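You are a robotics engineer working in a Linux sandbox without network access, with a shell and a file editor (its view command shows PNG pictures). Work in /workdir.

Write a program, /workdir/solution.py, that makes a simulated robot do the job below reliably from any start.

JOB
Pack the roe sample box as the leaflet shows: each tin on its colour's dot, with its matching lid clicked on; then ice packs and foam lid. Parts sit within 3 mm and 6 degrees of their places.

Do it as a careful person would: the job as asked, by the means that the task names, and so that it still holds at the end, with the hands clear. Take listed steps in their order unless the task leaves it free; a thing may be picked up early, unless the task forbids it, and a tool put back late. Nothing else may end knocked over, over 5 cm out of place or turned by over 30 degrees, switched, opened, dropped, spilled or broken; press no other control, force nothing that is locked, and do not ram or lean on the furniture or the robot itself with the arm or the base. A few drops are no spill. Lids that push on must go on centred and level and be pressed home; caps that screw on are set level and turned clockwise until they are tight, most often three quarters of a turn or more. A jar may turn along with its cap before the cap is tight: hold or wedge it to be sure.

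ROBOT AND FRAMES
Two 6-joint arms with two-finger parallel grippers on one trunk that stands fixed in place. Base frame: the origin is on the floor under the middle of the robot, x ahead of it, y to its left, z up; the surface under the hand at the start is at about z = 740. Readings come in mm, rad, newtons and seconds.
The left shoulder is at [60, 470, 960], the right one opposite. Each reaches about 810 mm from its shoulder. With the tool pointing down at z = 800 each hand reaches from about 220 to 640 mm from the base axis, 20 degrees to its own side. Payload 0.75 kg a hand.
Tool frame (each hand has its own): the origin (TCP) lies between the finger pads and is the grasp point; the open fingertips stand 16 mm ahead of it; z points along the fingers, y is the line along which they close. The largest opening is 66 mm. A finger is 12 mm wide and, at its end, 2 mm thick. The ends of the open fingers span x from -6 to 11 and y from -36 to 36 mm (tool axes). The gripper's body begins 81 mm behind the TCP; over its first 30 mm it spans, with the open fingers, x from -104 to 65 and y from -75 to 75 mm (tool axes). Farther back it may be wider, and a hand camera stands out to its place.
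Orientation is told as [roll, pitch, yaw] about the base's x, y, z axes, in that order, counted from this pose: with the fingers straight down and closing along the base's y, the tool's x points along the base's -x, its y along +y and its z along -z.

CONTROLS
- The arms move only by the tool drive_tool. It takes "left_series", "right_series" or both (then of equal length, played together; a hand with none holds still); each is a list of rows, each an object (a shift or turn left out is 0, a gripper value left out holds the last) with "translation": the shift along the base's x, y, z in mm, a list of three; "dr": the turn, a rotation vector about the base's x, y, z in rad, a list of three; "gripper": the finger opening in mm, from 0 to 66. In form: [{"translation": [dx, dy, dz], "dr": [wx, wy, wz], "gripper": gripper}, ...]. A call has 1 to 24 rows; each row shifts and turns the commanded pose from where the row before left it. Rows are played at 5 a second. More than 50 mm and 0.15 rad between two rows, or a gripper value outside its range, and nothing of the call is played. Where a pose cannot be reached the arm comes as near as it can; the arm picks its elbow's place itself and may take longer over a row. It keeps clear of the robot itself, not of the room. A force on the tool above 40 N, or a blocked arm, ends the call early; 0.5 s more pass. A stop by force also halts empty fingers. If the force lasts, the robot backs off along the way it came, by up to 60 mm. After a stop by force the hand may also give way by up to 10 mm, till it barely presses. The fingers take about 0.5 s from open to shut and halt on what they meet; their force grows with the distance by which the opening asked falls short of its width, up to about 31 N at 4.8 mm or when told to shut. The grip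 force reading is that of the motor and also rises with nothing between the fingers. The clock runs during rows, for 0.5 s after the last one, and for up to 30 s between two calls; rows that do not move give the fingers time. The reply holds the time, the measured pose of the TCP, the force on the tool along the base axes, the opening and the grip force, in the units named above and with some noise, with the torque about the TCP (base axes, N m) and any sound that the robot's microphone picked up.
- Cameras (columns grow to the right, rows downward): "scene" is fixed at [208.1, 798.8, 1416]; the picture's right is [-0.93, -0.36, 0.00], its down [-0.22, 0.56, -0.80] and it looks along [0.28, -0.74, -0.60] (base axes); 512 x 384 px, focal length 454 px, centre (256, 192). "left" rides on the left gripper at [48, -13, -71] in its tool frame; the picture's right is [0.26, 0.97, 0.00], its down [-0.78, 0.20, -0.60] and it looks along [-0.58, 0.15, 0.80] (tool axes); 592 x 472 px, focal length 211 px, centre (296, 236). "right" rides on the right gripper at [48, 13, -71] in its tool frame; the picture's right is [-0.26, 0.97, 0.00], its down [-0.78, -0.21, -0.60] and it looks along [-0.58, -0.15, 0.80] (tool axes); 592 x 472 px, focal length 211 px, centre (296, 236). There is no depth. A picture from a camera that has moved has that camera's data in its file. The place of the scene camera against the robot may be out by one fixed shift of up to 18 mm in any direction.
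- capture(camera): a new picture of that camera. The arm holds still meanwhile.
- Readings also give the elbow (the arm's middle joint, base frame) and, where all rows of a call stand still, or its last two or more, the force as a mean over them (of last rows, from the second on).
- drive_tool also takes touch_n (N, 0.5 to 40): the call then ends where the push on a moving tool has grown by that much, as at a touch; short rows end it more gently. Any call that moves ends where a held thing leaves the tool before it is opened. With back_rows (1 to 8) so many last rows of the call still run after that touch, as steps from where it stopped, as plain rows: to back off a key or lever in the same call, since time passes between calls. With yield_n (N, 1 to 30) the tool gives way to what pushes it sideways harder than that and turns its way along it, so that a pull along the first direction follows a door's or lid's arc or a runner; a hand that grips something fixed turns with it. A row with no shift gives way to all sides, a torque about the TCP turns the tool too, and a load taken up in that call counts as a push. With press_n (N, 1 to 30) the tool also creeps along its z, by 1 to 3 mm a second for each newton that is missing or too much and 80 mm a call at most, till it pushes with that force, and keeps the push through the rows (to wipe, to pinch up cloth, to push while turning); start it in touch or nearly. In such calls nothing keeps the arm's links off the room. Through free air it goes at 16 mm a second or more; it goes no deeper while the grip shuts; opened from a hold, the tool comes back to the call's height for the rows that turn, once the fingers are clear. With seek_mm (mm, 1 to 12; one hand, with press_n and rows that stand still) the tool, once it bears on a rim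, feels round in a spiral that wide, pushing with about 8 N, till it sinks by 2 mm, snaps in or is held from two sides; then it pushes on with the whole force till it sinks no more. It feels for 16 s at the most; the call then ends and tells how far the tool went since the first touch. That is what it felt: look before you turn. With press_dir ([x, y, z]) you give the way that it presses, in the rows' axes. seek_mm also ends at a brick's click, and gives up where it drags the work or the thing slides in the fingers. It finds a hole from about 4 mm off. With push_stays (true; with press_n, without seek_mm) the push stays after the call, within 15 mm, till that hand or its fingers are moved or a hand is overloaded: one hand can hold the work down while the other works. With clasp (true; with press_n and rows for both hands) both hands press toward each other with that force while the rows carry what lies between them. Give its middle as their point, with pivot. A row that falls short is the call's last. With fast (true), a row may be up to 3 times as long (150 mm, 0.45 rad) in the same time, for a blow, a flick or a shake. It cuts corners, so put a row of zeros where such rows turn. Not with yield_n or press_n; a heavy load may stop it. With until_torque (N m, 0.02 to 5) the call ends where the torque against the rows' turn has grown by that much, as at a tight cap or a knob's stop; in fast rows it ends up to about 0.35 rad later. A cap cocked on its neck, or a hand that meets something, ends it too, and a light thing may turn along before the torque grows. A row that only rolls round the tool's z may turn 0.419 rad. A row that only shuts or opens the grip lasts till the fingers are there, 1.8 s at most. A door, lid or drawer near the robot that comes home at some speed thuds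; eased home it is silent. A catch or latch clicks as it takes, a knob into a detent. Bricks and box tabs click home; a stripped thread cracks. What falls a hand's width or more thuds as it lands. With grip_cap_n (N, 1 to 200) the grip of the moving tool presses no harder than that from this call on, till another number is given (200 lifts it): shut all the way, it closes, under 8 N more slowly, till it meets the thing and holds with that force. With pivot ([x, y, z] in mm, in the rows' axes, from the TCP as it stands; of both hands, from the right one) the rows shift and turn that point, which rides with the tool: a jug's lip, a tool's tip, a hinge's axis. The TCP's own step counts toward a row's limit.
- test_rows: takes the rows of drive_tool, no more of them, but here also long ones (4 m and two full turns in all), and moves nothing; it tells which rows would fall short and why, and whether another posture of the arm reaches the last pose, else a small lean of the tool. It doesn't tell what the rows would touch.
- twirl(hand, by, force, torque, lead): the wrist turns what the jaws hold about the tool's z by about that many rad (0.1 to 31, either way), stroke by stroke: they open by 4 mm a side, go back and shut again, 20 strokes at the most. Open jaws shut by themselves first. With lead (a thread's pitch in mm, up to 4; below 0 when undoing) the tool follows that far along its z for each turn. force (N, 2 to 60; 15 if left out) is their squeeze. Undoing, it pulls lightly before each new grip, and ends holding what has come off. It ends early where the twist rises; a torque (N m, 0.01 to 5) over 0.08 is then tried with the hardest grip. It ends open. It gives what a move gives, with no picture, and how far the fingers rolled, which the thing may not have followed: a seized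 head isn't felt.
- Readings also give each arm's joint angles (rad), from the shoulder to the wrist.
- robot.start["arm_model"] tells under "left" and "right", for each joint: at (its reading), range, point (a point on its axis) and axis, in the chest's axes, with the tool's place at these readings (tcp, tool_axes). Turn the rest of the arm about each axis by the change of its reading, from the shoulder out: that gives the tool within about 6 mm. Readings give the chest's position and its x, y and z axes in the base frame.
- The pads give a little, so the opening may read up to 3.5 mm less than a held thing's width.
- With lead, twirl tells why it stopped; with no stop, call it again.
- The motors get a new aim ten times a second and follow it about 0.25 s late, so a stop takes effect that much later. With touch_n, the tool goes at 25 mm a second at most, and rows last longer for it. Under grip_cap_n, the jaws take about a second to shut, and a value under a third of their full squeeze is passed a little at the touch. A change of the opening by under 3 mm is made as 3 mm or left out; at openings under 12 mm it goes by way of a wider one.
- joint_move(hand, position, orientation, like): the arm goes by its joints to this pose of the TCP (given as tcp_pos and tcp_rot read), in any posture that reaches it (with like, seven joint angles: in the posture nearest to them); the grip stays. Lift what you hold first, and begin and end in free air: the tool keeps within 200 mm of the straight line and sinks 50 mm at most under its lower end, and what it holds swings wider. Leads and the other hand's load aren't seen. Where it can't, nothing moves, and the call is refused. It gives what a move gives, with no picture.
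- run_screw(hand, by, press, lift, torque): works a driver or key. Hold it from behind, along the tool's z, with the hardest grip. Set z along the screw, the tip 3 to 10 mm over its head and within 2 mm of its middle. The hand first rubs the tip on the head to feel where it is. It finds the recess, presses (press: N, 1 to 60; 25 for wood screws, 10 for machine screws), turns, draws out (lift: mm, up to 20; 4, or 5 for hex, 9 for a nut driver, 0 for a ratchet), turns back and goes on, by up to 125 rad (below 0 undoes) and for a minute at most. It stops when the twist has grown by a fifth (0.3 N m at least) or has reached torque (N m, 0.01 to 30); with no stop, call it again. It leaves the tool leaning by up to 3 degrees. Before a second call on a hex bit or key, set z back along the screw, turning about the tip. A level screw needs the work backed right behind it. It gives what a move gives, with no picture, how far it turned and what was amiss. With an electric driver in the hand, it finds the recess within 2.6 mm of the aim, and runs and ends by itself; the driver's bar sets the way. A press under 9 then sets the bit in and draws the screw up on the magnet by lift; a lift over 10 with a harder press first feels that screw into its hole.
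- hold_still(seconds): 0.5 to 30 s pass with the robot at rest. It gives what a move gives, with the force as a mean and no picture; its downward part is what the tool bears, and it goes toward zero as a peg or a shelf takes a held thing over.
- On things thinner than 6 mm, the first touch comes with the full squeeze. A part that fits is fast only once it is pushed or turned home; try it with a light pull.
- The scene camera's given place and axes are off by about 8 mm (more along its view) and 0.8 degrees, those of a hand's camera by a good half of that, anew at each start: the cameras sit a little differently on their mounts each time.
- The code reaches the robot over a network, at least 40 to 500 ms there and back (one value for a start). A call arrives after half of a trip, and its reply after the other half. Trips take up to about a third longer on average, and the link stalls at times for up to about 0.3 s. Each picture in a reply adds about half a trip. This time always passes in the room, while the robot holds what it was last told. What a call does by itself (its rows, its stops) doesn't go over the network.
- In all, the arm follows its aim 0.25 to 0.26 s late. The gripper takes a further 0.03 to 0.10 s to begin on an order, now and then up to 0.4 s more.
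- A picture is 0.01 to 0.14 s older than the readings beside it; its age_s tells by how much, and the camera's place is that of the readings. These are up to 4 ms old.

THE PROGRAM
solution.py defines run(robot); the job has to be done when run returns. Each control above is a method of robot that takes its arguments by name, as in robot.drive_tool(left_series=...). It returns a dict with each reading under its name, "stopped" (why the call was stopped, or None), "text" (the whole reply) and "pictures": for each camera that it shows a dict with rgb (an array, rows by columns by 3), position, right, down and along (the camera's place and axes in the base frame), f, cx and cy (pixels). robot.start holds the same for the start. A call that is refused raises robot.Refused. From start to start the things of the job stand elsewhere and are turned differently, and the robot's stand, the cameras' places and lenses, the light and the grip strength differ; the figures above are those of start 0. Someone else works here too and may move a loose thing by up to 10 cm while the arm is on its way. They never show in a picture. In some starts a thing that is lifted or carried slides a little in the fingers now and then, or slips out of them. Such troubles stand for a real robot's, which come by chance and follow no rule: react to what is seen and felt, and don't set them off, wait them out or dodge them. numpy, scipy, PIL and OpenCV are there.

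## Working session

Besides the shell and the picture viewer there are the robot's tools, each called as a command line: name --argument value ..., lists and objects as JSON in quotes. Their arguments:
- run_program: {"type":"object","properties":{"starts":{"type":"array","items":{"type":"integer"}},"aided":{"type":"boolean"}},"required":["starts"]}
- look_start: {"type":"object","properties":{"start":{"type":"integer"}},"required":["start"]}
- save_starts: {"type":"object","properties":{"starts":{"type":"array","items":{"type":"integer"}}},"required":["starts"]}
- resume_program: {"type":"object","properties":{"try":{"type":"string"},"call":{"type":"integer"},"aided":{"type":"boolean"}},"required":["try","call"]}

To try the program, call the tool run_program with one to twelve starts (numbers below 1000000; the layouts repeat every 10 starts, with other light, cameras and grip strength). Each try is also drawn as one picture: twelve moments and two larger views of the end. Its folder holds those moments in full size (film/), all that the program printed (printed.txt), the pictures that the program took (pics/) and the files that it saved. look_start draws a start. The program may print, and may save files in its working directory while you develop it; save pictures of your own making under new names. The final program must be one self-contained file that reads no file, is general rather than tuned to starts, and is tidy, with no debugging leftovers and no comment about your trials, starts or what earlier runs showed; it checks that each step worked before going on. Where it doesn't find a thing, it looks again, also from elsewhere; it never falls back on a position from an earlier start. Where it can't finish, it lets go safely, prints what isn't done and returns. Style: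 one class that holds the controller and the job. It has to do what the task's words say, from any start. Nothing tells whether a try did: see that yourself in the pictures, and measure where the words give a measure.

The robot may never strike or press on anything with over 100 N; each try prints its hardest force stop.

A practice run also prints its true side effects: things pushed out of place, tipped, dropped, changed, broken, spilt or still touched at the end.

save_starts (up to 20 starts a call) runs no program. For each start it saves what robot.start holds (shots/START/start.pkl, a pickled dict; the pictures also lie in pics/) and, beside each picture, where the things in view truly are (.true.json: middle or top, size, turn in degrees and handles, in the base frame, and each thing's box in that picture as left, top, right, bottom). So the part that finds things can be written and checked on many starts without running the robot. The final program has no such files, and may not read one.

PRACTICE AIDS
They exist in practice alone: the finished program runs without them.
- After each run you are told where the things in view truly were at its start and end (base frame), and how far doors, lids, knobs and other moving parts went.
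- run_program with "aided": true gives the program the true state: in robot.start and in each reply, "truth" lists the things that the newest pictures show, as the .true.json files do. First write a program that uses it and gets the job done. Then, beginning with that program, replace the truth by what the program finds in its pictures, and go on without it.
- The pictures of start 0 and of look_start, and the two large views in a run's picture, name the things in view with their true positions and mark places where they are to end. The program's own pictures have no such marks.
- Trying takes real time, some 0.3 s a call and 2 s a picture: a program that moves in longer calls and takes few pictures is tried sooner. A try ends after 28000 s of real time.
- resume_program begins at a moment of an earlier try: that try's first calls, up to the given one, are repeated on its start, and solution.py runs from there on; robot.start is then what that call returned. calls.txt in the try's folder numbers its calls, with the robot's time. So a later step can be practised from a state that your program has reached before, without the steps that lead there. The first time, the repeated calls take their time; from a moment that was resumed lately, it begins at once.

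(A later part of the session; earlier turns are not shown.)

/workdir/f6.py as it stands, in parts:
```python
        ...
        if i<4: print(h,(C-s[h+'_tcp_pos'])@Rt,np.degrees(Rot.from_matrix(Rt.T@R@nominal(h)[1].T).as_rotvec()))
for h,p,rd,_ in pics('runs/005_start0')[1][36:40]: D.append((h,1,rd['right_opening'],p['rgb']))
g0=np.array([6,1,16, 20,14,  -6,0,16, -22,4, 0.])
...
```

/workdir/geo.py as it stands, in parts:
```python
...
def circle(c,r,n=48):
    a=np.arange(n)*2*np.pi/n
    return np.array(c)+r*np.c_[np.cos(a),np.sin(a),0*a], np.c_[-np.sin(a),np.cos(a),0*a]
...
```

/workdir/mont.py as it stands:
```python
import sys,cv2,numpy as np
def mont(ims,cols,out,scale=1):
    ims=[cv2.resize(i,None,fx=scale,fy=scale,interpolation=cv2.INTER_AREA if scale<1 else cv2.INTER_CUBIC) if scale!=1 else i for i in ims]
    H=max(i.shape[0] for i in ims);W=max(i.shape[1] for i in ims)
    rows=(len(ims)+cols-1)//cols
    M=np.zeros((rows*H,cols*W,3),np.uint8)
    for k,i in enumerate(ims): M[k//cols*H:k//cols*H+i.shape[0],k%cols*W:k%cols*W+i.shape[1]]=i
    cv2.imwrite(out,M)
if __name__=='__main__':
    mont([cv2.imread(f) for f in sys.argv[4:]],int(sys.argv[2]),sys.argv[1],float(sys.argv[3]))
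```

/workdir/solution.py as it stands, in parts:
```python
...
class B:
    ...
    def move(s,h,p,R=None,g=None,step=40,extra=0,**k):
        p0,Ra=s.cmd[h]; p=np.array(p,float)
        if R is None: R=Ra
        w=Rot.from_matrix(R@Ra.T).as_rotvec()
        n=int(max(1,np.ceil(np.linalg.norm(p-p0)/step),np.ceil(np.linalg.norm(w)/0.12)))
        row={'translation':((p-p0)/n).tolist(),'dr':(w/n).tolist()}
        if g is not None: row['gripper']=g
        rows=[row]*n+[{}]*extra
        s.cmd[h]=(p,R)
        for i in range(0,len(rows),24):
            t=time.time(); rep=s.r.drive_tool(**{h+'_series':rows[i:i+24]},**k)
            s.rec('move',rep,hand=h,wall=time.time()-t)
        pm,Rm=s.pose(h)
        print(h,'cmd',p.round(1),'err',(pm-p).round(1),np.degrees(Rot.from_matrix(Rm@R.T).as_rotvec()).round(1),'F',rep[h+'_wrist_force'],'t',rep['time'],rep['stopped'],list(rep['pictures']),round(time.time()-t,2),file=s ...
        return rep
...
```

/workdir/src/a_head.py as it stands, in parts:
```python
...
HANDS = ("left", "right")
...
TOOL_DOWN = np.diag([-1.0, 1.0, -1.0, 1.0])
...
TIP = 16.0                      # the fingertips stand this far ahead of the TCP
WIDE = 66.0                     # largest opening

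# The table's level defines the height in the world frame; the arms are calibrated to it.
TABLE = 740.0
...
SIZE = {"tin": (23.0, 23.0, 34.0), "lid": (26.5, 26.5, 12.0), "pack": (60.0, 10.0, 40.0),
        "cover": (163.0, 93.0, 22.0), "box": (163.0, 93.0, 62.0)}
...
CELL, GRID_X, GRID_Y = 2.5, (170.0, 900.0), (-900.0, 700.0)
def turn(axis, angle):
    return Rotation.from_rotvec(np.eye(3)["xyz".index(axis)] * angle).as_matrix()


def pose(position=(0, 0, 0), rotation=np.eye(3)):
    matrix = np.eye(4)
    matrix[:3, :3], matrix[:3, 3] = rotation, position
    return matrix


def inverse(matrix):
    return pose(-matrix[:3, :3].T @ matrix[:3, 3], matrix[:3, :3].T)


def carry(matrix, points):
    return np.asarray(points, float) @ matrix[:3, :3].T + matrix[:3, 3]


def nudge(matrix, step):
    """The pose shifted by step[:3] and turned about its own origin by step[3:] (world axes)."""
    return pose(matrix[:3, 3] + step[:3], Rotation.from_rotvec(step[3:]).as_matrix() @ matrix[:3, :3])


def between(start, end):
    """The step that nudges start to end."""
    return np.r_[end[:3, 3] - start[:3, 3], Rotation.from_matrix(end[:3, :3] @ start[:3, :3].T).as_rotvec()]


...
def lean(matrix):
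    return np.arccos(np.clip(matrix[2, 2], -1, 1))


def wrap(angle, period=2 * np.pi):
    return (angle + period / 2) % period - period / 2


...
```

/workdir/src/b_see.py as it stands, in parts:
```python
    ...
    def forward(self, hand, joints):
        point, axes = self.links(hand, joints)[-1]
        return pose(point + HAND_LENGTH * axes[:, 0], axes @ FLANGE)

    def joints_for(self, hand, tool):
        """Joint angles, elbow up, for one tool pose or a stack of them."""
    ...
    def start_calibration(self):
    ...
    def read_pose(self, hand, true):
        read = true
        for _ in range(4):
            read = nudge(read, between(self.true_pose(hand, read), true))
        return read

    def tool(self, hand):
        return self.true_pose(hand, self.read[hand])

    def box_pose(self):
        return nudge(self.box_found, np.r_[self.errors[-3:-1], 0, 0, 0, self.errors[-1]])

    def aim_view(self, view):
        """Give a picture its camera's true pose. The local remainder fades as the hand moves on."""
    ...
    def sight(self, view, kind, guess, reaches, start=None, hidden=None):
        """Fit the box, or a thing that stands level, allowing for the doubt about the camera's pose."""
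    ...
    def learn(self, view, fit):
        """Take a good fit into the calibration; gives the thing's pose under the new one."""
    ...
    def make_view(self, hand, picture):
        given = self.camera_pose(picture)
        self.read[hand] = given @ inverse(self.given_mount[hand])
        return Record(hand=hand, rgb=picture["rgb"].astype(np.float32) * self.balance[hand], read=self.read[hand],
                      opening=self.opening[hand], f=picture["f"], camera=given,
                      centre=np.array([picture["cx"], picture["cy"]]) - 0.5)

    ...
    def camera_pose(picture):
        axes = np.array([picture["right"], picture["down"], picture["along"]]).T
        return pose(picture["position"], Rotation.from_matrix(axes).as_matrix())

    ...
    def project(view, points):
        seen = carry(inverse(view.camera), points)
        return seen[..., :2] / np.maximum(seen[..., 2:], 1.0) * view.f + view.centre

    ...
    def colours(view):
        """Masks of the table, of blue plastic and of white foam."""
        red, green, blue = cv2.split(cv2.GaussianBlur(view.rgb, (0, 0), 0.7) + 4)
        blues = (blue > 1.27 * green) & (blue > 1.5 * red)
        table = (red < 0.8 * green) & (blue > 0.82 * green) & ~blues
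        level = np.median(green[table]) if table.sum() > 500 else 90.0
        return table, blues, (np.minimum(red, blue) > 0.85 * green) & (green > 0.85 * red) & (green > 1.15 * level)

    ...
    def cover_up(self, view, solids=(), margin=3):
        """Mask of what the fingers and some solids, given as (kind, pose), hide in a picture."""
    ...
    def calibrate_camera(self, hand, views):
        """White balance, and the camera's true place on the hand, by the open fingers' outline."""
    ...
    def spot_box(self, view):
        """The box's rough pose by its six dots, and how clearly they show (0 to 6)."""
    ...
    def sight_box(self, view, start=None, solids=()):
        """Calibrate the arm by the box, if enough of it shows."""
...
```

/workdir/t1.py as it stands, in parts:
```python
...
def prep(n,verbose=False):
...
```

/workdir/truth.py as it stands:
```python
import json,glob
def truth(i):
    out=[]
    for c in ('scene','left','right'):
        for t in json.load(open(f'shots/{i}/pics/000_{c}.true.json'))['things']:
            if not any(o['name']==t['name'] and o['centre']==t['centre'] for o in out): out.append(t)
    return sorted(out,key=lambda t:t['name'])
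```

View /workdir/v/a.png

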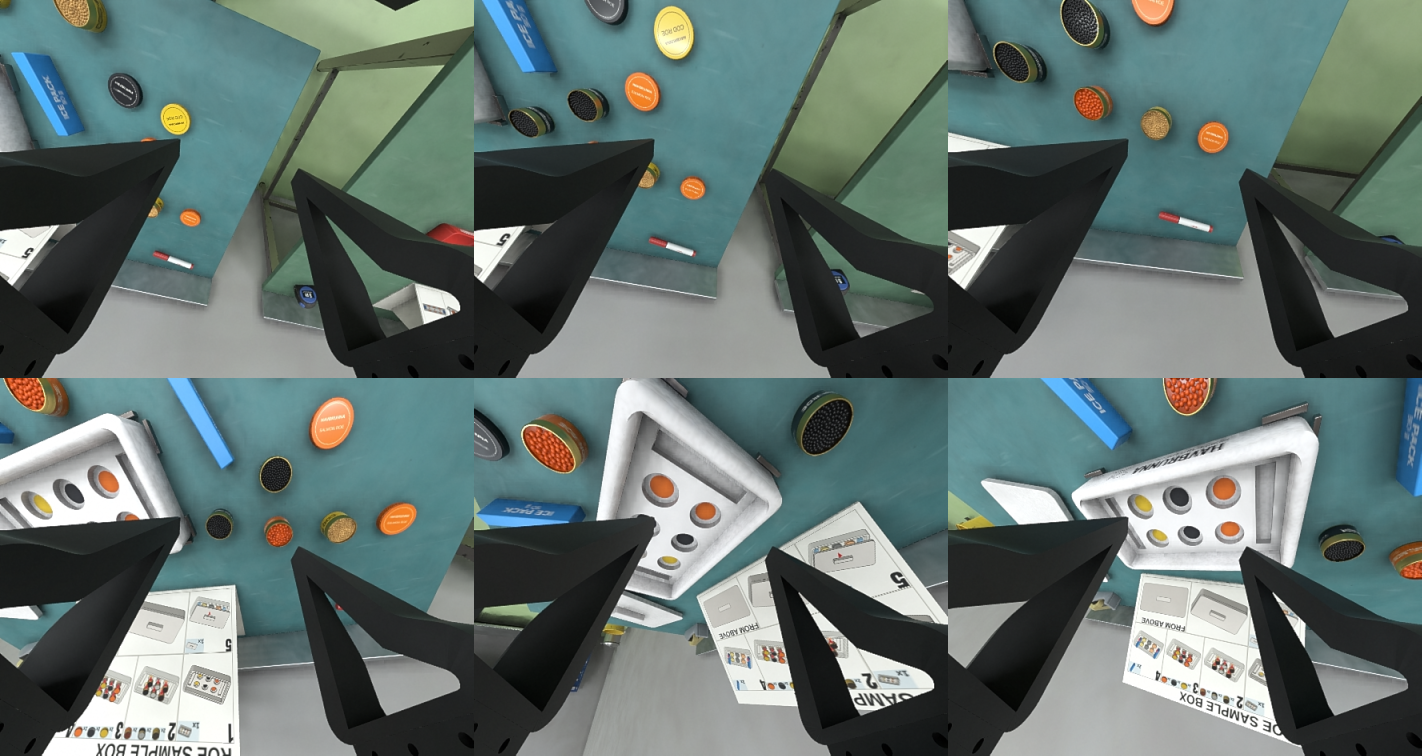

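```bash
cd /workdir; cat > t2.py <<'E'
import sys
from t1 import *
crops=[]
for n in map(int,sys.argv[2:]):
    p,V=prep(n);T=truth(n);tb=[t for t in T if 'sample' in t['name']][0]
    G=pose(tb['centre'][:2]+[740],turn('z',-np.pi/2))@inverse(p.box_pose())
    for k,v in enumerate(V):
        p.aim_view(v); hid=p.cover_up(v,[('box',p.box_pose())])
        for t in T:
            if sys.argv[1] not in t['name']: continue
            kind='tin' if 'roe' in t['name'] else 'lid'
            g=inverse(G)@pose(t['centre'][:2]+[740]); c=p.project(v,g[:3,3]+[0,0,17]); d=np.linalg.norm(v.camera[:3,3]-g[:3,3])
            if not(45<c[0]<545 and 45<c[1]<425) or hid[int(c[1]),int(c[0])] or d>380: continue
            table,blue,_=p.colours(v); v.backdrop=cv2.GaussianBlur(255*(table|blue|(hid>0)).astype(np.float32),(0,0),.8)
            f=p.sight(v,kind,g,(8,6,3,2,1.5),hidden=hid)
            x0,y0=int(c[0])-40,int(c[1])-40
            im=cv2.resize(np.clip(v.rgb[y0:y0+80,x0:x0+80,::-1]*1.5,0,255).astype(np.uint8),None,fx=3,fy=3,interpolation=cv2.INTER_CUBIC)
            if hasattr(f,'pixels'):
              for q,gd in zip(f.pixels,f.good): cv2.circle(im,tuple(((q-[x0,y0]+.5)*3-.5).round().astype(int)),1,(0,255,0) if gd else (0,0,255),-1)
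            cv2.putText(im,'%d/%d %.2f d%.0f'%(n,k,f.share,d),(2,12),0,.45,(255,255,255));crops.append(im)
mont(crops[:24],6,'v/a.png')
E
python3 t2.py roe 0 3
```

```text
(no output)
```

View /workdir/v/a.png

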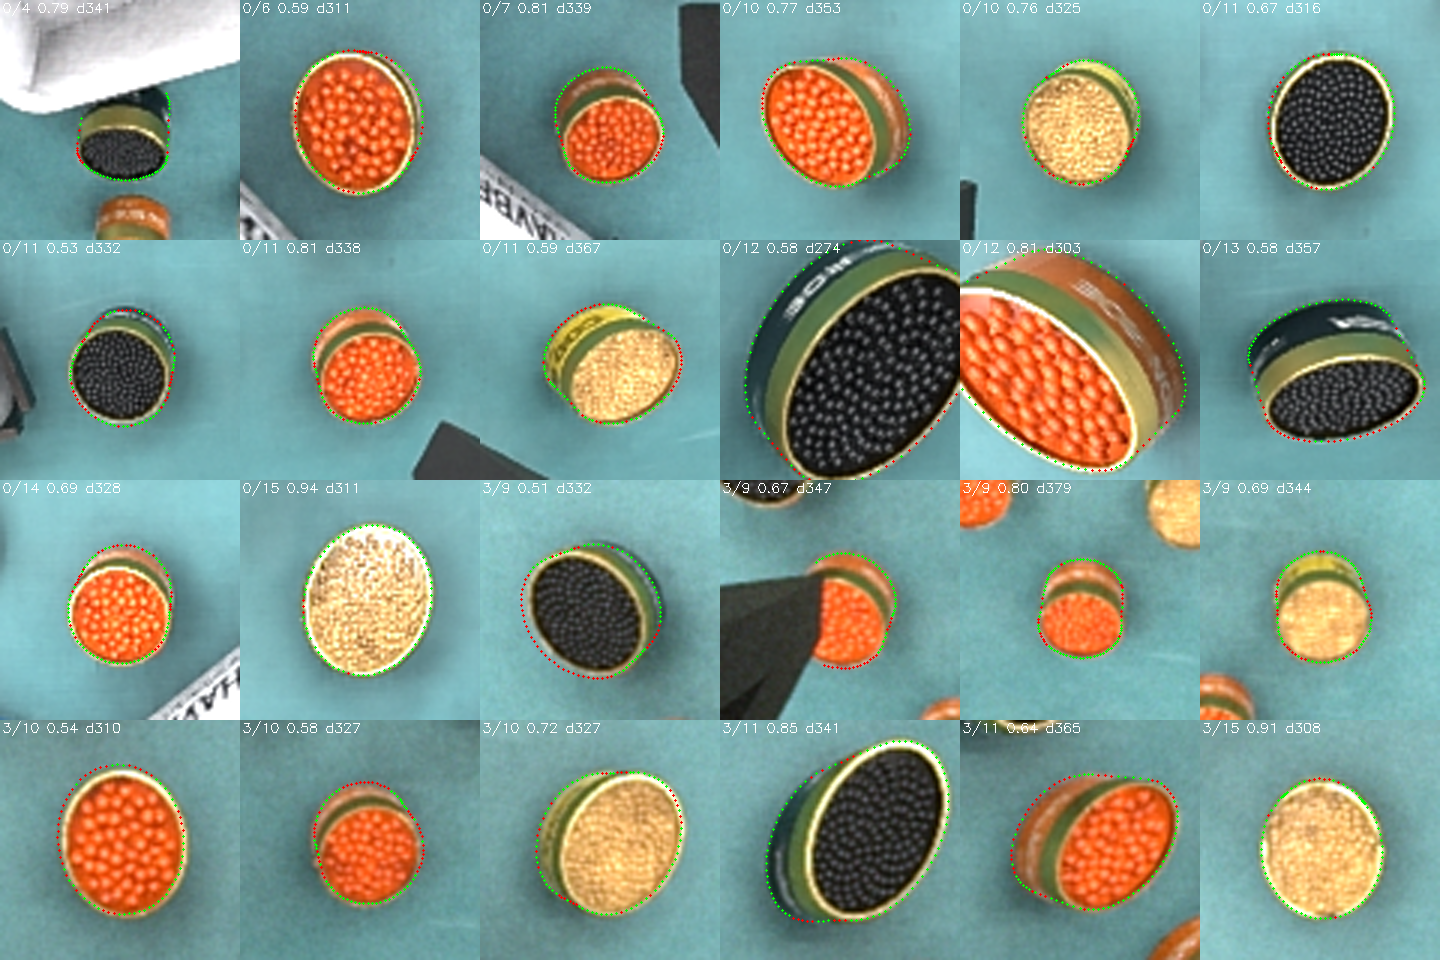

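```bash
cd /workdir; cat > src/b0_init.py <<'E'

class Packer:
    """The controller and the job."""

    def __init__(self, robot):
        self.robot, start = robot, robot.start
        self.shoulder = {hand: np.add(start["chest position"], start["arm_model"][hand]["point"][1]) for hand in HANDS}
        self.read, self.opening = {}, {}
        self.keep_readings(start)
        self.given_mount = {hand: inverse(self.read[hand]) @ self.camera_pose(start["pictures"][hand]) for hand in HANDS}
        self.mount = dict(self.given_mount)
        self.balance = {hand: np.ones(3, np.float32) for hand in HANDS}
        self.slack = {hand: np.zeros(6) for hand in HANDS}
        x, y = np.meshgrid(np.arange(*GRID_X, CELL), np.arange(*GRID_Y, CELL), indexing="ij")
        self.grid, self.bare = np.dstack([x, y, 0 * x]), np.zeros(x.shape, bool)
        self.things, self.held = [], None
        self.start_calibration()

E
cat > src/c_move.py <<'E'

    # ------------------------------------------------------------------ moving

    def keep_readings(self, reply):
        self.reply = reply
        for hand in HANDS:
            turned = Rotation.from_euler("xyz", reply[hand + "_tcp_rot"]).as_matrix()
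            self.read[hand] = pose(reply[hand + "_tcp_pos"], turned) @ TOOL_DOWN
            self.opening[hand] = reply[hand + "_opening"]

    def play(self, hand, rows, **options):
        """Play rows, in as many calls as they need. Gives the reason for a stop, or None."""
        for first in range(0, len(rows), 24):
            self.keep_readings(self.robot.drive_tool(**{hand + "_series": rows[first:first + 24]}, **options))
            if self.reply["stopped"]:
                break
        return self.reply["stopped"]

    def follow(self, hand, path, rest=0, **options):
        """Lead the tool through true poses, taking up the slack of each joint that turns back."""
        before, taken = self.read[hand], self.slack[hand]
        joints, rows = self.joints_for(hand, before), []
        for goal in path:
            ahead = self.joints_for(hand, self.read_pose(hand, goal))
            self.slack[hand] = np.clip(self.slack[hand] + 3 * (ahead - joints), -SLACK, SLACK)
            aim = self.forward(hand, ahead + self.slack[hand] - taken)
            step = between(before, aim)
            count = int(max(np.linalg.norm(step[:3]) / 45, np.linalg.norm(step[3:]) / 0.14)) + 1
            rows += [{"translation": (step[:3] / count).tolist(), "dr": (step[3:] / count).tolist()}] * count
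            joints, before = ahead, aim
        return self.play(hand, rows + [{}] * rest, **options)

    def straight(self, start, end, stride):
        step = between(start, end)
        count = int(max(np.linalg.norm(step[:3]), 300 * np.linalg.norm(step[3:])) / stride) + 1
        return [nudge(start, step * k / count) for k in range(1, count + 1)]

    def swing(self, hand, start, end, stride=35):
        """A path round the shoulder's axis, on which the wrist doesn't wind up."""
        def polar(tool):
            x, y, _ = tool[:3, 3] - self.shoulder[hand]
            bearing = np.arctan2(y, x)
            twist = wrap(np.arctan2(-tool[0, 1], tool[1, 1]) - bearing)
            rest = Rotation.from_matrix(turn("z", -bearing - twist) @ tool[:3, :3] @ TOOL_DOWN[:3, :3]).as_rotvec()
            return np.r_[np.hypot(x, y), tool[2, 3], bearing, twist, rest]

        first, last = polar(start), polar(end)
        scale = np.r_[1, 1, max(first[0], last[0]), [280] * 4]
        path = []
        for radius, z, bearing, twist, *rest in np.linspace(first, last, int(np.linalg.norm((last - first) * scale) / stride) + 2)[1:]:
            x, y, _ = self.shoulder[hand] + radius * turn("z", bearing)[:, 0]
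            path.append(pose([x, y, z], turn("z", bearing + twist) @ Rotation.from_rotvec(rest).as_matrix()) @ TOOL_DOWN)
        return path

    def glide(self, hand, goal, stride=12, **options):
        return self.follow(hand, self.straight(self.tool(hand), goal, stride), **options)

    def settle(self, hand, goal, across, height, angle=0.01, tries=4):
        """Correct the tool's pose, by the readings, until it is within these bounds of the goal."""
        for attempt in range(tries + 1):
            miss = between(self.tool(hand), goal)
            if np.hypot(*miss[:2]) < across and abs(miss[2]) < height and np.linalg.norm(miss[3:]) < angle:
                return True
            if attempt == tries or self.glide(hand, goal, rest=1):
                return False

    def grip(self, hand, opening, **options):
        self.play(hand, [{"gripper": float(opening)}, {}], **options)

    def capture(self, hand):
        return self.make_view(hand, self.robot.capture(camera=hand)["pictures"][hand])

    def look(self, hand):
        view = self.capture(hand)
        self.aim_view(view)
        return view
E
python3 - <<'E'
s=open('/workdir/src/a_head.py').read()
s=s.replace('''WIDE = 66.0                     # largest opening
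''','''WIDE = 66.0                     # largest opening
SLACK = np.array([2.0, 10.0, 4.5, 1.5, 3.0, 2.0]) * 1e-3    # by which friction keeps each joint behind its aim
''')
open('/workdir/src/a_head.py','w').write(s)
E
cat > build.py <<'E'
import sys,glob
def source(): return ''.join(open(f).read() for f in sorted(glob.glob('/workdir/src/*.py')))
if __name__=='__main__':
    open('/workdir/solution.py','w').write(source()+''.join('\n\n'+open(f).read() for f in sys.argv[1:]))
E
cat > dev.py <<'E'
import pickle,time,copy
np.set_printoptions(suppress=True,linewidth=200,precision=2)
class Tap:
    def __init__(s,robot): s.r=robot;s.start=robot.start;s.Refused=robot.Refused;s.n=0;s.f=open('calls.pkl','wb');pickle.dump(s.start,s.f);s.last=s.start
    def __getattr__(s,name):
        def call(**k):
            rep=getattr(s.r,name)(**k);s.n+=1;s.last=rep
            slim={a:b for a,b in rep.items() if a!='pictures'};slim['pictures']={c:{a:(cv2.imencode('.png',b)[1] if a=='rgb' else b) for a,b in p.items()} for c,p in rep.get('pictures',{}).items()}
            pickle.dump((name,k,slim),s.f);s.f.flush();return rep
        return call
LOG=open('log.txt','w')
def log(*a): print(*a,file=LOG,flush=True)
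E
cat > x1.py <<'E'
def hold_pose(at,yaw,tilt):
    R=turn('z',yaw)@turn('y',-tilt)@TOOL_DOWN[:3,:3]
    return pose(np.array(at,float)-TIP*R[:,2],R)
def up(p,z): return nudge(p,np.array([0,0,z,0,0,0.]))
def run(robot):
    r=Tap(robot);p=Packer(r);h='left'
    def st(tag,goal=None):
        rep=p.reply;log(r.n,tag,'' if goal is None else between(goal,p.tool(h))*[1,1,1,57,57,57],'F',rep[h+'_wrist_force'],'op',rep[h+'_opening'],rep[h+'_grip_force'],rep['stopped'],[l for l in rep['text'].split('\n') if 'sound' in l.lower() or 'heard' in l.lower()])
    def go(g): p.follow(h,p.swing(h,p.tool(h),g),rest=2);st('go',g)
    def az(x,y): return np.arctan2(y-470,x-60)
    p.follow('right',p.swing('right',p.tool('right'),hold_pose([340,-470,1000],0,0)))
    V=[]
    for x,y,z,t,tw in [(450,400,980,0,0),(520,180,960,0,0),(520,60,930,20,.4),(480,30,930,25,-.3),(400,0,950,0,0)]:
        go(hold_pose([x,y,z],az(x,y)+tw,np.radians(t)));V.append(p.capture(h))
    log(p.calibrate_camera(h,V))
    for v in V: p.aim_view(v); v.score=p.spot_box(v)[0]
    p.box_found=p.spot_box(max(V,key=lambda v:v.score))[1]
    for v in sorted(V,key=lambda v:-v.score):
        p.aim_view(v);sc,g=p.spot_box(v);log(sc,p.sight_box(v,g if sc>1.5 and np.linalg.norm(between(g,p.box_pose()))<50 else None))
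    log(p.box_pose())
    G=p.box_pose()@inverse(pose([495,0,740],turn('z',-np.pi/2)))
    tilt=np.radians(25)
    def pick(kind,x,y,depth):
        P=G@pose([x,y,740]);H=SIZE[kind][2]
        for z in (70,35,H-depth+8):
            g=hold_pose(P[:3,3]+[0,0,depth+z],az(x,y),tilt)
            if z==70: go(up(g,40));p.grip(h,66)
            p.glide(h,g,rest=1);st('down',g);p.settle(h,g,1,2);st('settled',g)
            v=p.look(h);table,blue,_=p.colours(v);v.backdrop=cv2.GaussianBlur(255*(table|blue).astype(np.float32),(0,0),.8)
            f=p.sight(v,kind,P,(24,16,8,4,2,1.5) if z==70 else (8,4,2,1.5));log(r.n,kind,f.share,f.shown,f.surprise,f.step)
            P=p.learn(v,f);log(P[:3,3]);P=pose([*P[:2,3],740])
        g=hold_pose(P[:3,3]+[0,0,depth],az(x,y),tilt);p.glide(h,g,rest=1,touch_n=15);st('at',g);p.settle(h,g,1,1);st('settled',g);p.look(h)
        p.grip(h,0);st('grip',g);p.look(h);held=inverse(p.tool(h))@pose(P[:3,3],turn('z',az(x,y)))
        g=up(g,85);p.glide(h,g,rest=1);st('lift',g);v=p.look(h);T=p.tool(h)
        f=p.fit(v,kind,T@held,np.diag(np.r_[2,2,2,.05,.05,.001]**2),(8,4,2,1.5));log(r.n,'held',f.share,f.shown,f.step);return inverse(T)@f.pose
    def put(kind,held,z0,levels):
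        for z in levels:
            c=carry(p.box_pose(),[-70,-35,z0]);g=up(pose(c,turn('z',az(*c[:2])))@inverse(held),z)
            if z==levels[0]: go(g)
            else: p.glide(h,g,stride=6,rest=1,touch_n=15);st('down',g)
            if z<0: break
            for k in range(2):
                v=p.look(h);ok=p.sight_box(v,None,[(kind,p.tool(h)@held)]+([('tin',p.box_pose()@pose([-70,-35,18]))] if kind=='lid' else []));T=p.tool(h)
                f=p.fit(v,kind,T@held,np.diag(np.r_[1,1,1,.02,.02,.001]**2),(4,2,1.5));held=inverse(T)@f.pose;log(r.n,ok,'held',f.share,f.shown,f.step,'off',f.pose[:3,3]-c,np.degrees(lean(f.pose)))
                if k: break
                c=carry(p.box_pose(),[-70,-35,z0]);g=up(pose(c,turn('z',az(*c[:2])))@inverse(held),z);ok=p.settle(h,g,.3,1.5);st('settled %s'%ok,g)
        log(p.reply['text']);p.look(h);return g
    held=pick('tin',567,360,22);g=put('tin',held,18,(70,35,17,-1))
    p.grip(h,54);st('open',g);p.look(h);p.glide(h,up(g,40),rest=1);p.look(h);p.glide(h,up(g,80),rest=1);p.look(h)
    held=pick('lid',310,293,5);g=put('lid',held,43,(50,25,14,-1))
    for n in (8,15,25):
        p.play(h,[{}]*8,press_n=n,press_dir=[0,0,-1]);st('press %d'%n,g);log(p.reply['text']);p.look(h)
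    p.grip(h,60);st('open',g);p.look(h);p.glide(h,up(g,40),rest=1);p.look(h);p.glide(h,up(g,80),rest=1);p.look(h)
E
python3 build.py dev.py x1.py; python3 -c "
exec(open('solution.py').read())" ; rm -f log.txt
```

```text
(no output)
```

run_program --starts '[3]' --aided true

```text
start 3: the program ran to its end; ended at 138 s after 121 calls; force stops 0; side effects: none; picture: runs/007_start3/film.png
truly, at the start (base frame, mm): orange roe tin middle [567.0, 360.0, 757.0], turned -89.0 degrees; orange roe tin middle [643.0, 422.0, 757.0], turned -177.0 degrees; black roe tin middle [495.0, 331.0, 757.0], turned 146.0 degrees; black roe tin middle [731.0, 272.0, 757.0], turned -8.0 degrees; yellow roe tin middle [564.0, 471.0, 757.0], turned 108.0 degrees; yellow roe tin middle [301.0, 168.0, 757.0], turned -118.0 degrees; small ice pack middle [275.0, -104.0, 760.0], turned 105.0 degrees; small ice pack middle [623.0, 6.0, 760.0], turned -85.0 degrees; foam box lid middle [458.0, -408.0, 762.0], turned -131.0 degrees; orange tin lid middle [310.0, 293.0, 746.0], turned 178.0 degrees; orange tin lid middle [329.0, 63.0, 746.0], turned 107.0 degrees; black tin lid middle [350.0, 421.0, 746.0], turned -12.0 degrees; black tin lid middle [400.0, 239.0, 746.0], turned -98.0 degrees; yellow tin lid middle [488.0, 207.0, 746.0], turned 84.0 degrees; yellow tin lid middle [403.0, 339.0, 746.0], turned -21.0 degrees; foam sample box middle [495.0, 0.0, 771.0], turned -90.0 degrees
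truly, at the end (base frame, mm): orange roe tin middle [458.0, 73.0, 771.0], turned -117.0 degrees; orange roe tin middle [643.0, 422.0, 757.0], turned -177.0 degrees; black roe tin middle [495.0, 331.0, 757.0], turned 146.0 degrees; black roe tin middle [731.0, 272.0, 757.0], turned -8.0 degrees; yellow roe tin middle [564.0, 471.0, 757.0], turned 108.0 degrees; yellow roe tin middle [301.0, 168.0, 757.0], turned -118.0 degrees; small ice pack middle [275.0, -104.0, 760.0], turned 105.0 degrees; small ice pack middle [623.0, 6.0, 760.0], turned -85.0 degrees; foam box lid middle [458.0, -408.0, 762.0], turned -131.0 degrees; orange tin lid middle [458.0, 73.0, 784.0], turned 169.0 degrees; orange tin lid middle [329.0, 63.0, 746.0], turned 107.0 degrees; black tin lid middle [350.0, 421.0, 746.0], turned -12.0 degrees; black tin lid middle [400.0, 239.0, 746.0], turned -98.0 degrees; yellow tin lid middle [488.0, 207.0, 746.0], turned 84.0 degrees; yellow tin lid middle [403.0, 339.0, 746.0], turned -21.0 degrees; foam sample box middle [493.0, 2.0, 771.0], turned -90.0 degrees
```

```bash
cd /workdir; ls runs/007_start3; grep -v '^left_\|^right_\|^chest\|^time' runs/007_start3/log.txt | cut -c1-220
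```

```text
calls.pkl
calls.txt
film
film.png
log.txt
pics
printed.txt
solution.py
2 go [-2.6   1.   -3.9  -0.27  0.74  0.21] F [-2.7, 0.8, 2.9] op 65.9 0.2 None []
4 go [-1.3 -0.9 -1.9  0.   0.  -0.2] F [-20.4, 11.7, -7.1] op 65.9 0.1 None []
6 go [ 0.18  1.44 -0.14  0.29  0.02 -0.07] F [-6.2, 5.6, 0.8] op 65.9 0.2 None []
8 go [ 1.81 -0.05 -6.1  -0.16  0.73  0.27] F [14.3, -14.2, -0.1] op 65.9 0.0 None []
10 go [-6.6   9.6   2.6   0.28 -0.78 -0.59] F [-10.1, 12.8, -3.6] op 65.9 0.0 None []
True
5.6014667 True
4.5135612 True
3.250233 True
2.7975183 True
1.3843591 True
[[  0.01   1.     0.   496.04]
 [ -1.     0.01   0.     3.83]
 [  0.     0.     1.   740.  ]
 [  0.     0.     0.     1.  ]]
12 go [-2.53  2.47 -0.9   0.16 -0.04  0.25] F [14.2, -2.4, -3.0] op 65.9 0.2 None []
14 down [-0.83 -1.09  3.71  0.1  -0.15  0.16] F [2.4, 0.0, 4.8] op 65.9 0.0 None []
18 settled [ 0.66 -0.76  0.41  0.2   0.13 -0.1 ] F [9.5, -1.3, -2.9] op 65.9 0.0 None []
19 tin 0.5681818181818182 1.0 0.23145159437813345 [ 3.25  0.31 -0.25  0.   -0.   -0.  ]
[568.29 364.44 739.97]
20 down [-0.13 -1.75  0.3  -0.37 -0.32 -0.13] F [2.0, -0.9, 3.5] op 65.9 0.0 None []
22 settled [-0.39  0.84 -0.11  0.08  0.05  0.24] F [-10.6, 3.1, 2.7] op 65.9 0.0 None []
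23 tin 0.5795454545454546 1.0 0.7277266391029377 [ 0.35 -0.32  0.69  0.   -0.    0.  ]
[568.83 363.62 740.21]
24 down [ 2.4  -0.08  2.24  0.06 -0.64 -0.19] F [-3.1, 0.3, 4.1] op 65.9 0.1 None []
25 settled [-0.73 -0.01 -1.22  0.02  0.25 -0.22] F [2.5, -0.7, 3.1] op 65.9 0.1 None []
26 tin 0.5568181818181818 1.0 0.7002850631065927 [ 0.19 -0.16  0.59  0.   -0.    0.  ]
[569.17 363.31 740.27]
27 at [-0.98  1.09 -0.95  0.11  0.49  0.38] F [-7.7, 1.1, 4.6] op 65.9 0.1 None []
28 settled [ 0.49 -0.69 -0.33 -0.02 -0.11 -0.16] F [0.9, -1.7, 2.0] op 65.9 0.1 None []
30 grip [ 2.11 -1.39  0.43 -0.18 -0.66  0.03] F [4.4, -1.0, 1.5] op 44.3 30.3 None []
32 lift [-1.72  0.23 -5.24  0.24  0.58 -0.16] F [0.5, -1.0, -9.0] op 44.3 30.2 None []
33 held 0.7285714285714285 0.7954545454545454 [ 1.88 -1.3   1.52 -0.04 -0.02  0.  ]
34 go [-0.62  2.72  2.26 -0.01  0.04  0.07] F [-6.9, 7.0, 2.0] op 44.3 30.0 None []
35 True held 0.8088235294117647 0.7727272727272727 [-0.63  0.16  0.46  0.02 -0.    0.  ] off [-2.12  3.12 73.16] 0.9778026823215409
39 settled False [ 0.03  0.48 -0.56  0.17  0.22  0.03] F [-1.1, 1.0, -2.1] op 44.3 29.7 None []
40 True held 0.8676470588235294 0.7727272727272727 [-0.08 -0.01  0.01  0.    0.   -0.  ] off [-0.22  0.04 69.69] 0.420939097877916
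41 down [ 0.69 -0.61  2.96 -0.21 -0.39 -0.13] F [1.8, -1.3, 3.6] op 44.3 30.4 None []
42 True held 0.8382352941176471 0.7727272727272727 [0.07 0.17 0.04 0.   0.   0.  ] off [ 0.75 -0.72 38.67] 0.27052932232361543
46 settled False [ 0.92 -0.34  0.11 -0.08  0.03  0.01] F [4.8, -4.6, -6.0] op 44.3 30.2 None []
47 True held 0.8823529411764706 0.7727272727272727 [-0.18 -0.01  0.05 -0.   -0.    0.  ] off [ 0.13 -0.96 35.37] 0.1711278912763752
48 down [ 0.6  -0.06  5.32 -0.62 -0.71 -0.11] F [2.3, -1.7, 3.8] op 44.3 30.2 None []
49 True held 0.7941176470588235 0.7727272727272727 [-0.08  0.14  0.1   0.    0.   -0.  ] off [ 0.59 -0.62 22.73] 0.5304155293263775
53 settled False [-0.39  0.11 -0.57 -0.01  0.25 -0.07] F [-4.1, 4.4, -2.4] op 44.3 30.0 None []
54 True held 0.782608695652174 0.7840909090909091 [ 0.07  0.08 -0.09  0.01 -0.   -0.  ] off [-1.01 -0.61 16.43] 0.5177444063666177
55 down [ 1.88 -3.69 10.94 -0.74 -0.64 -0.01] F [-5.7, 4.1, 12.6] op 44.3 29.7 None []
left joints allow a turn about the tool's z of: [2.967, -2.967]
57 open [ 3.07 -4.17 11.3  -1.05 -0.82  0.21] F [4.5, -3.5, 0.7] op 54.4 0.1 None []
63 go [ 2.68 -4.69 20.58 -1.19 -1.55 -0.16] F [7.5, -5.5, -4.2] op 54.4 0.0 None []
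65 down [-1.95  2.14 -1.65  0.15  0.29  0.06] F [2.3, -0.1, 6.1] op 65.9 0.2 None []
67 settled [ 0.03 -0.24 -0.25  0.09 -0.03 -0.05] F [-7.3, 4.1, 3.7] op 65.9 0.1 None []
68 lid 0.9358974358974359 1.0 1.3945989726499124 [ 1.02 -1.77  2.83 -0.   -0.   -0.  ]
[308.84 294.   740.24]
69 down [ 7.07 -2.14  2.82 -0.56 -1.93  0.04] F [1.0, 1.2, 6.1] op 65.9 0.1 None []
73 settled [ 3.7  -0.59  1.45 -0.14 -1.52  0.31] F [-2.5, 3.1, 1.2] op 65.9 0.2 None []
74 lid 0.9743589743589743 1.0 1.1467552026924555 [ 3.48 -3.27  3.23 -0.01 -0.01 -0.03]
[306.71 294.48 740.01]
75 down [ 0.3  -0.18 -1.11  0.58 -0.51 -0.1 ] F [-6.3, 3.5, 3.4] op 65.9 0.1 None []
79 settled [-0.57  0.86 -0.47  0.13  0.18 -0.33] F [0.2, 1.2, 5.4] op 65.9 0.1 None []
80 lid 0.9871794871794872 1.0 0.4562421998719643 [-0.1   0.97 -0.11 -0.   -0.   -0.01]
[306.67 295.75 739.96]
81 at [-0.22 -0.55  0.41  0.02 -0.08 -0.12] F [1.0, -0.2, 5.7] op 65.9 0.0 None []
81 settled [-0.22 -0.55  0.41  0.02 -0.08 -0.12] F [1.0, -0.2, 5.7] op 65.9 0.0 None []
83 grip [ 0.96 -0.25  0.93 -0.1  -0.35  0.19] F [1.4, -1.4, 5.7] op 50.8 30.0 None []
85 lift [-0.28  1.44 -0.13 -0.07 -0.03 -0.04] F [-0.4, 0.2, -9.3] op 50.8 29.9 None []
86 held 0.9833333333333333 0.7692307692307693 [ 0.77 -0.52  0.49 -0.   -0.01  0.  ]
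87 go [ -0.87   1.15 -10.99   0.63   0.39   0.12] F [-9.2, 10.5, 1.8] op 50.8 30.0 None []
88 True held 0.9 0.7692307692307693 [ 0.19 -0.03 -0.4   0.   -0.01 -0.  ] off [-0.16  2.75 39.53] 0.7789698401837314
92 settled False [ 2.18 -1.1   2.33 -0.48 -0.63  0.15] F [13.1, -12.3, -4.1] op 50.8 29.9 None []
93 True held 0.9166666666666666 0.7692307692307693 [ 0.13 -0.07 -0.13 -0.   -0.   -0.  ] off [ 1.82 -2.25 52.52] 1.0377513302430803
94 down [-0.    0.26  2.85 -0.18 -0.13 -0.03] F [1.0, -1.1, 3.6] op 50.8 29.8 None []
95 True held 0.8833333333333333 0.7692307692307693 [-0.05 -0.01 -0.02  0.   -0.    0.  ] off [-0.7   0.12 28.53] 0.3695305511487879
99 settled False [ 0.19  0.99 -0.58  0.14  0.39  0.  ] F [-2.0, 2.5, -0.5] op 50.8 30.1 None []
100 True held 0.85 0.7692307692307693 [-0.03  0.05  0.09  0.    0.   -0.  ] off [-0.46  0.68 24.81] 0.5876344307595223
101 down [ 2.53 -0.17  3.64 -0.31 -0.32  0.35] F [2.0, -1.8, 5.4] op 50.8 30.1 None []
102 True held 0.95 0.7692307692307693 [-0.13  0.02  0.12 -0.01  0.   -0.  ] off [ 2.08 -0.48 18.07] 0.7023972357353234
106 settled False [-0.18 -2.5   0.84 -0.4  -0.08 -0.55] F [4.1, -5.0, 0.9] op 50.8 30.2 None []
107 True held 0.9666666666666667 0.7692307692307693 [ 0.15 -0.06 -0.17 -0.   -0.    0.  ] off [-0.36 -3.33 14.91] 0.5708267519525551
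108 down [ 0.02  1.27  0.52 -0.07 -0.03  0.08] F [-1.8, 1.3, 4.0] op 50.8 30.2 None []
left joints allow a turn about the tool's z of: [2.967, -2.967]
110 press 8 [ 1.71 -0.3   0.03 -0.54 -0.52  0.07] F [-3.2, 3.5, 9.3] op 50.8 29.9 None []
left joints allow a turn about the tool's z of: [2.967, -2.967]
112 press 15 [ 3.35 -2.01 -0.42 -0.98 -0.97  0.05] F [-5.4, 5.5, 16.0] op 50.8 29.8 None []
left joints allow a turn about the tool's z of: [2.967, -2.967]
114 press 25 [ 5.57 -2.73 -2.08 -1.45 -1.46  0.01] F [-14.3, 14.1, 30.3] op 50.8 30.0 None ['heard: snap']
left joints allow a turn about the tool's z of: [2.967, -2.967]
heard: snap
116 open [  8.37  -1.61 -10.46  -1.99  -1.2    1.91] F [0.0, 2.3, 17.1] op 59.8 0.1 None []
```

```bash
cd /workdir; ls runs/007_start3/pics/*left.png | tr '\n' ' '; P=runs/007_start3/pics; python3 mont.py v/a.png 3 0.85 $P/026_left.png $P/031_left.png $P/033_left.png $P/054_left.png $P/056_left.png $P/058_left.png
```

```text
runs/007_start3/pics/000_left.png runs/007_start3/pics/004_left.png runs/007_start3/pics/006_left.png runs/007_start3/pics/009_left.png runs/007_start3/pics/011_left.png runs/007_start3/pics/013_left.png runs/007_start3/pics/023_left.png runs/007_start3/pics/027_left.png runs/007_start3/pics/031_left.png runs/007_start3/pics/035_left.png runs/007_start3/pics/037_left.png runs/007_start3/pics/039_left.png runs/007_start3/pics/042_left.png runs/007_start3/pics/047_left.png runs/007_start3/pics/050_left.png runs/007_start3/pics/055_left.png runs/007_start3/pics/058_left.png runs/007_start3/pics/063_left.png runs/007_start3/pics/066_left.png runs/007_start3/pics/068_left.png runs/007_start3/pics/070_left.png runs/007_start3/pics/073_left.png runs/007_start3/pics/080_left.png runs/007_start3/pics/087_left.png runs/007_start3/pics/094_left.png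 runs/007_start3/pics/096_left.png runs/007_start3/pics/099_left.png runs/007_start3/pics/101_left.png runs/007_start3/pics/104_left.png runs/007_start3/pics/109_left.png runs/007_start3/pics/112_left.png runs/007_start3/pics/117_left.png runs/007_start3/pics/120_left.png runs/007_start3/pics/125_left.png runs/007_start3/pics/128_left.png runs/007_start3/pics/130_left.png runs/007_start3/pics/132_left.png runs/007_start3/pics/135_left.png runs/007_start3/pics/137_left.png runs/007_start3/pics/139_left.png runs/007_start3/pics/141_left.png [ WARN:0@0.007] global loadsave.cpp:275 findDecoder imread_('runs/007_start3/pics/026_left.png'): can't open/read file: check file path/integrity
[ WARN:0@0.018] global loadsave.cpp:275 findDecoder imread_('runs/007_start3/pics/033_left.png'): can't open/read file: check file path/integrity
[ WARN:0@0.018] global loadsave.cpp:275 findDecoder imread_('runs/007_start3/pics/054_left.png'): can't open/read file: check file path/integrity
[ WARN:0@0.018] global loadsave.cpp:275 findDecoder imread_('runs/007_start3/pics/056_left.png'): can't open/read file: check file path/integrity
Traceback (most recent call last):
  File "/workdir/mont.py", line 10, in <module>
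    mont([cv2.imread(f) for f in sys.argv[4:]],int(sys.argv[2]),sys.argv[1],float(sys.argv[3]))
    ~~~~^^^^^^^^^^^^^^^^^^^^^^^^^^^^^^^^^^^^^^^^^^^^^^^^^^^^^^^^^^^^^^^^^^^^^^^^^^^^^^^^^^^^^^^
  File "/workdir/mont.py", line 3, in mont
    ims=[cv2.resize(i,None,fx=scale,fy=scale,interpolation=cv2.INTER_AREA if scale<1 else cv2.INTER_CUBIC) if scale!=1 else i for i in ims]
         ~~~~~~~~~~^^^^^^^^^^^^^^^^^^^^^^^^^^^^^^^^^^^^^^^^^^^^^^^^^^^^^^^^^^^^^^^^^^^^^^^^^^^^^^^^^^^^^^^
cv2.error: OpenCV(4.12.0) /io/opencv/modules/imgproc/src/resize.cpp:4208: error: (-215:Assertion failed) !ssize.empty() in function 'resize'
```

View /workdir/v/a.png

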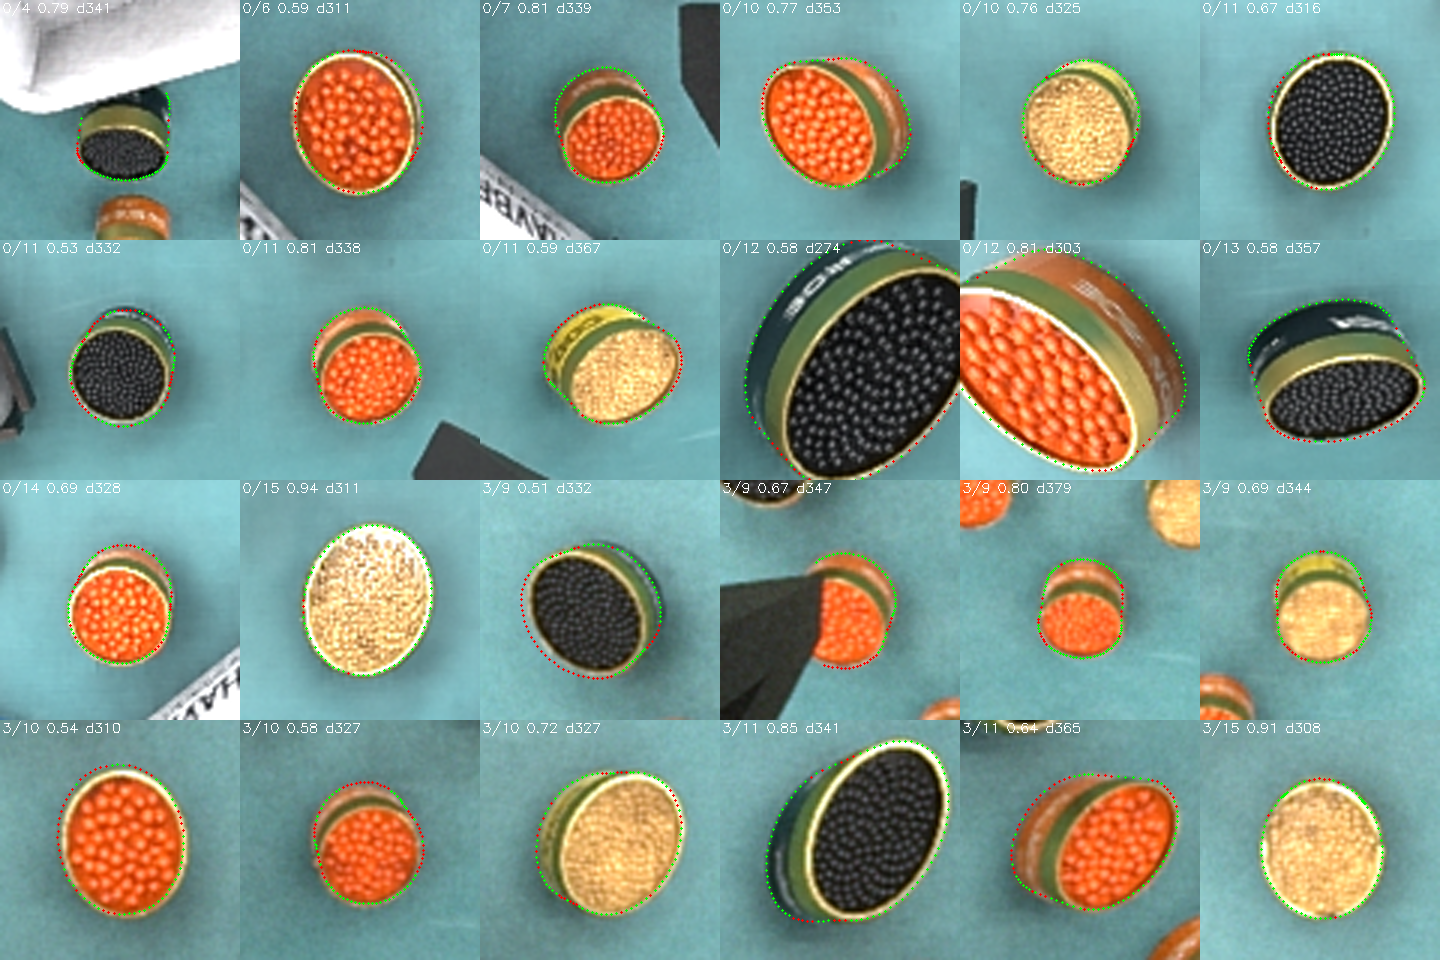

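```bash
cd /workdir; cat > rec.py <<'E'
import pickle,sys,cv2,numpy as np,glob
from mont import mont
def load(d):
    d=glob.glob('/workdir/runs/%s*'%d)[0] if not d.startswith('/') else d
    f=open(d+'/calls.pkl','rb');out=[('start',{},pickle.load(f))]
    while True:
        try: n,k,r=pickle.load(f)
        except Exception: return out
        for p in r['pictures'].values(): p['rgb']=cv2.imdecode(p['rgb'],1)
        out.append((n,k,r))
if __name__=='__main__':
    C=load(sys.argv[1]);ims=[]
    for n in map(int,sys.argv[4:]):
        while C[n][0]!='capture': n-=1
        im=np.ascontiguousarray(list(C[n][2]['pictures'].values())[0]['rgb'][:340,60:520,::-1] if sys.argv[3][0]=='c' else list(C[n][2]['pictures'].values())[0]['rgb'][...,::-1]);cv2.putText(im,str(n),(4,20),0,.7,(255,0,255),2);ims.append(im)
    mont(ims,int(sys.argv[2]),'/workdir/v/a.png',float(sys.argv[3].lstrip('c')))
E
python3 rec.py 007_start3 3 c1.1 26 31 33 54 56 58 && echo ok
```

```text
ok
```

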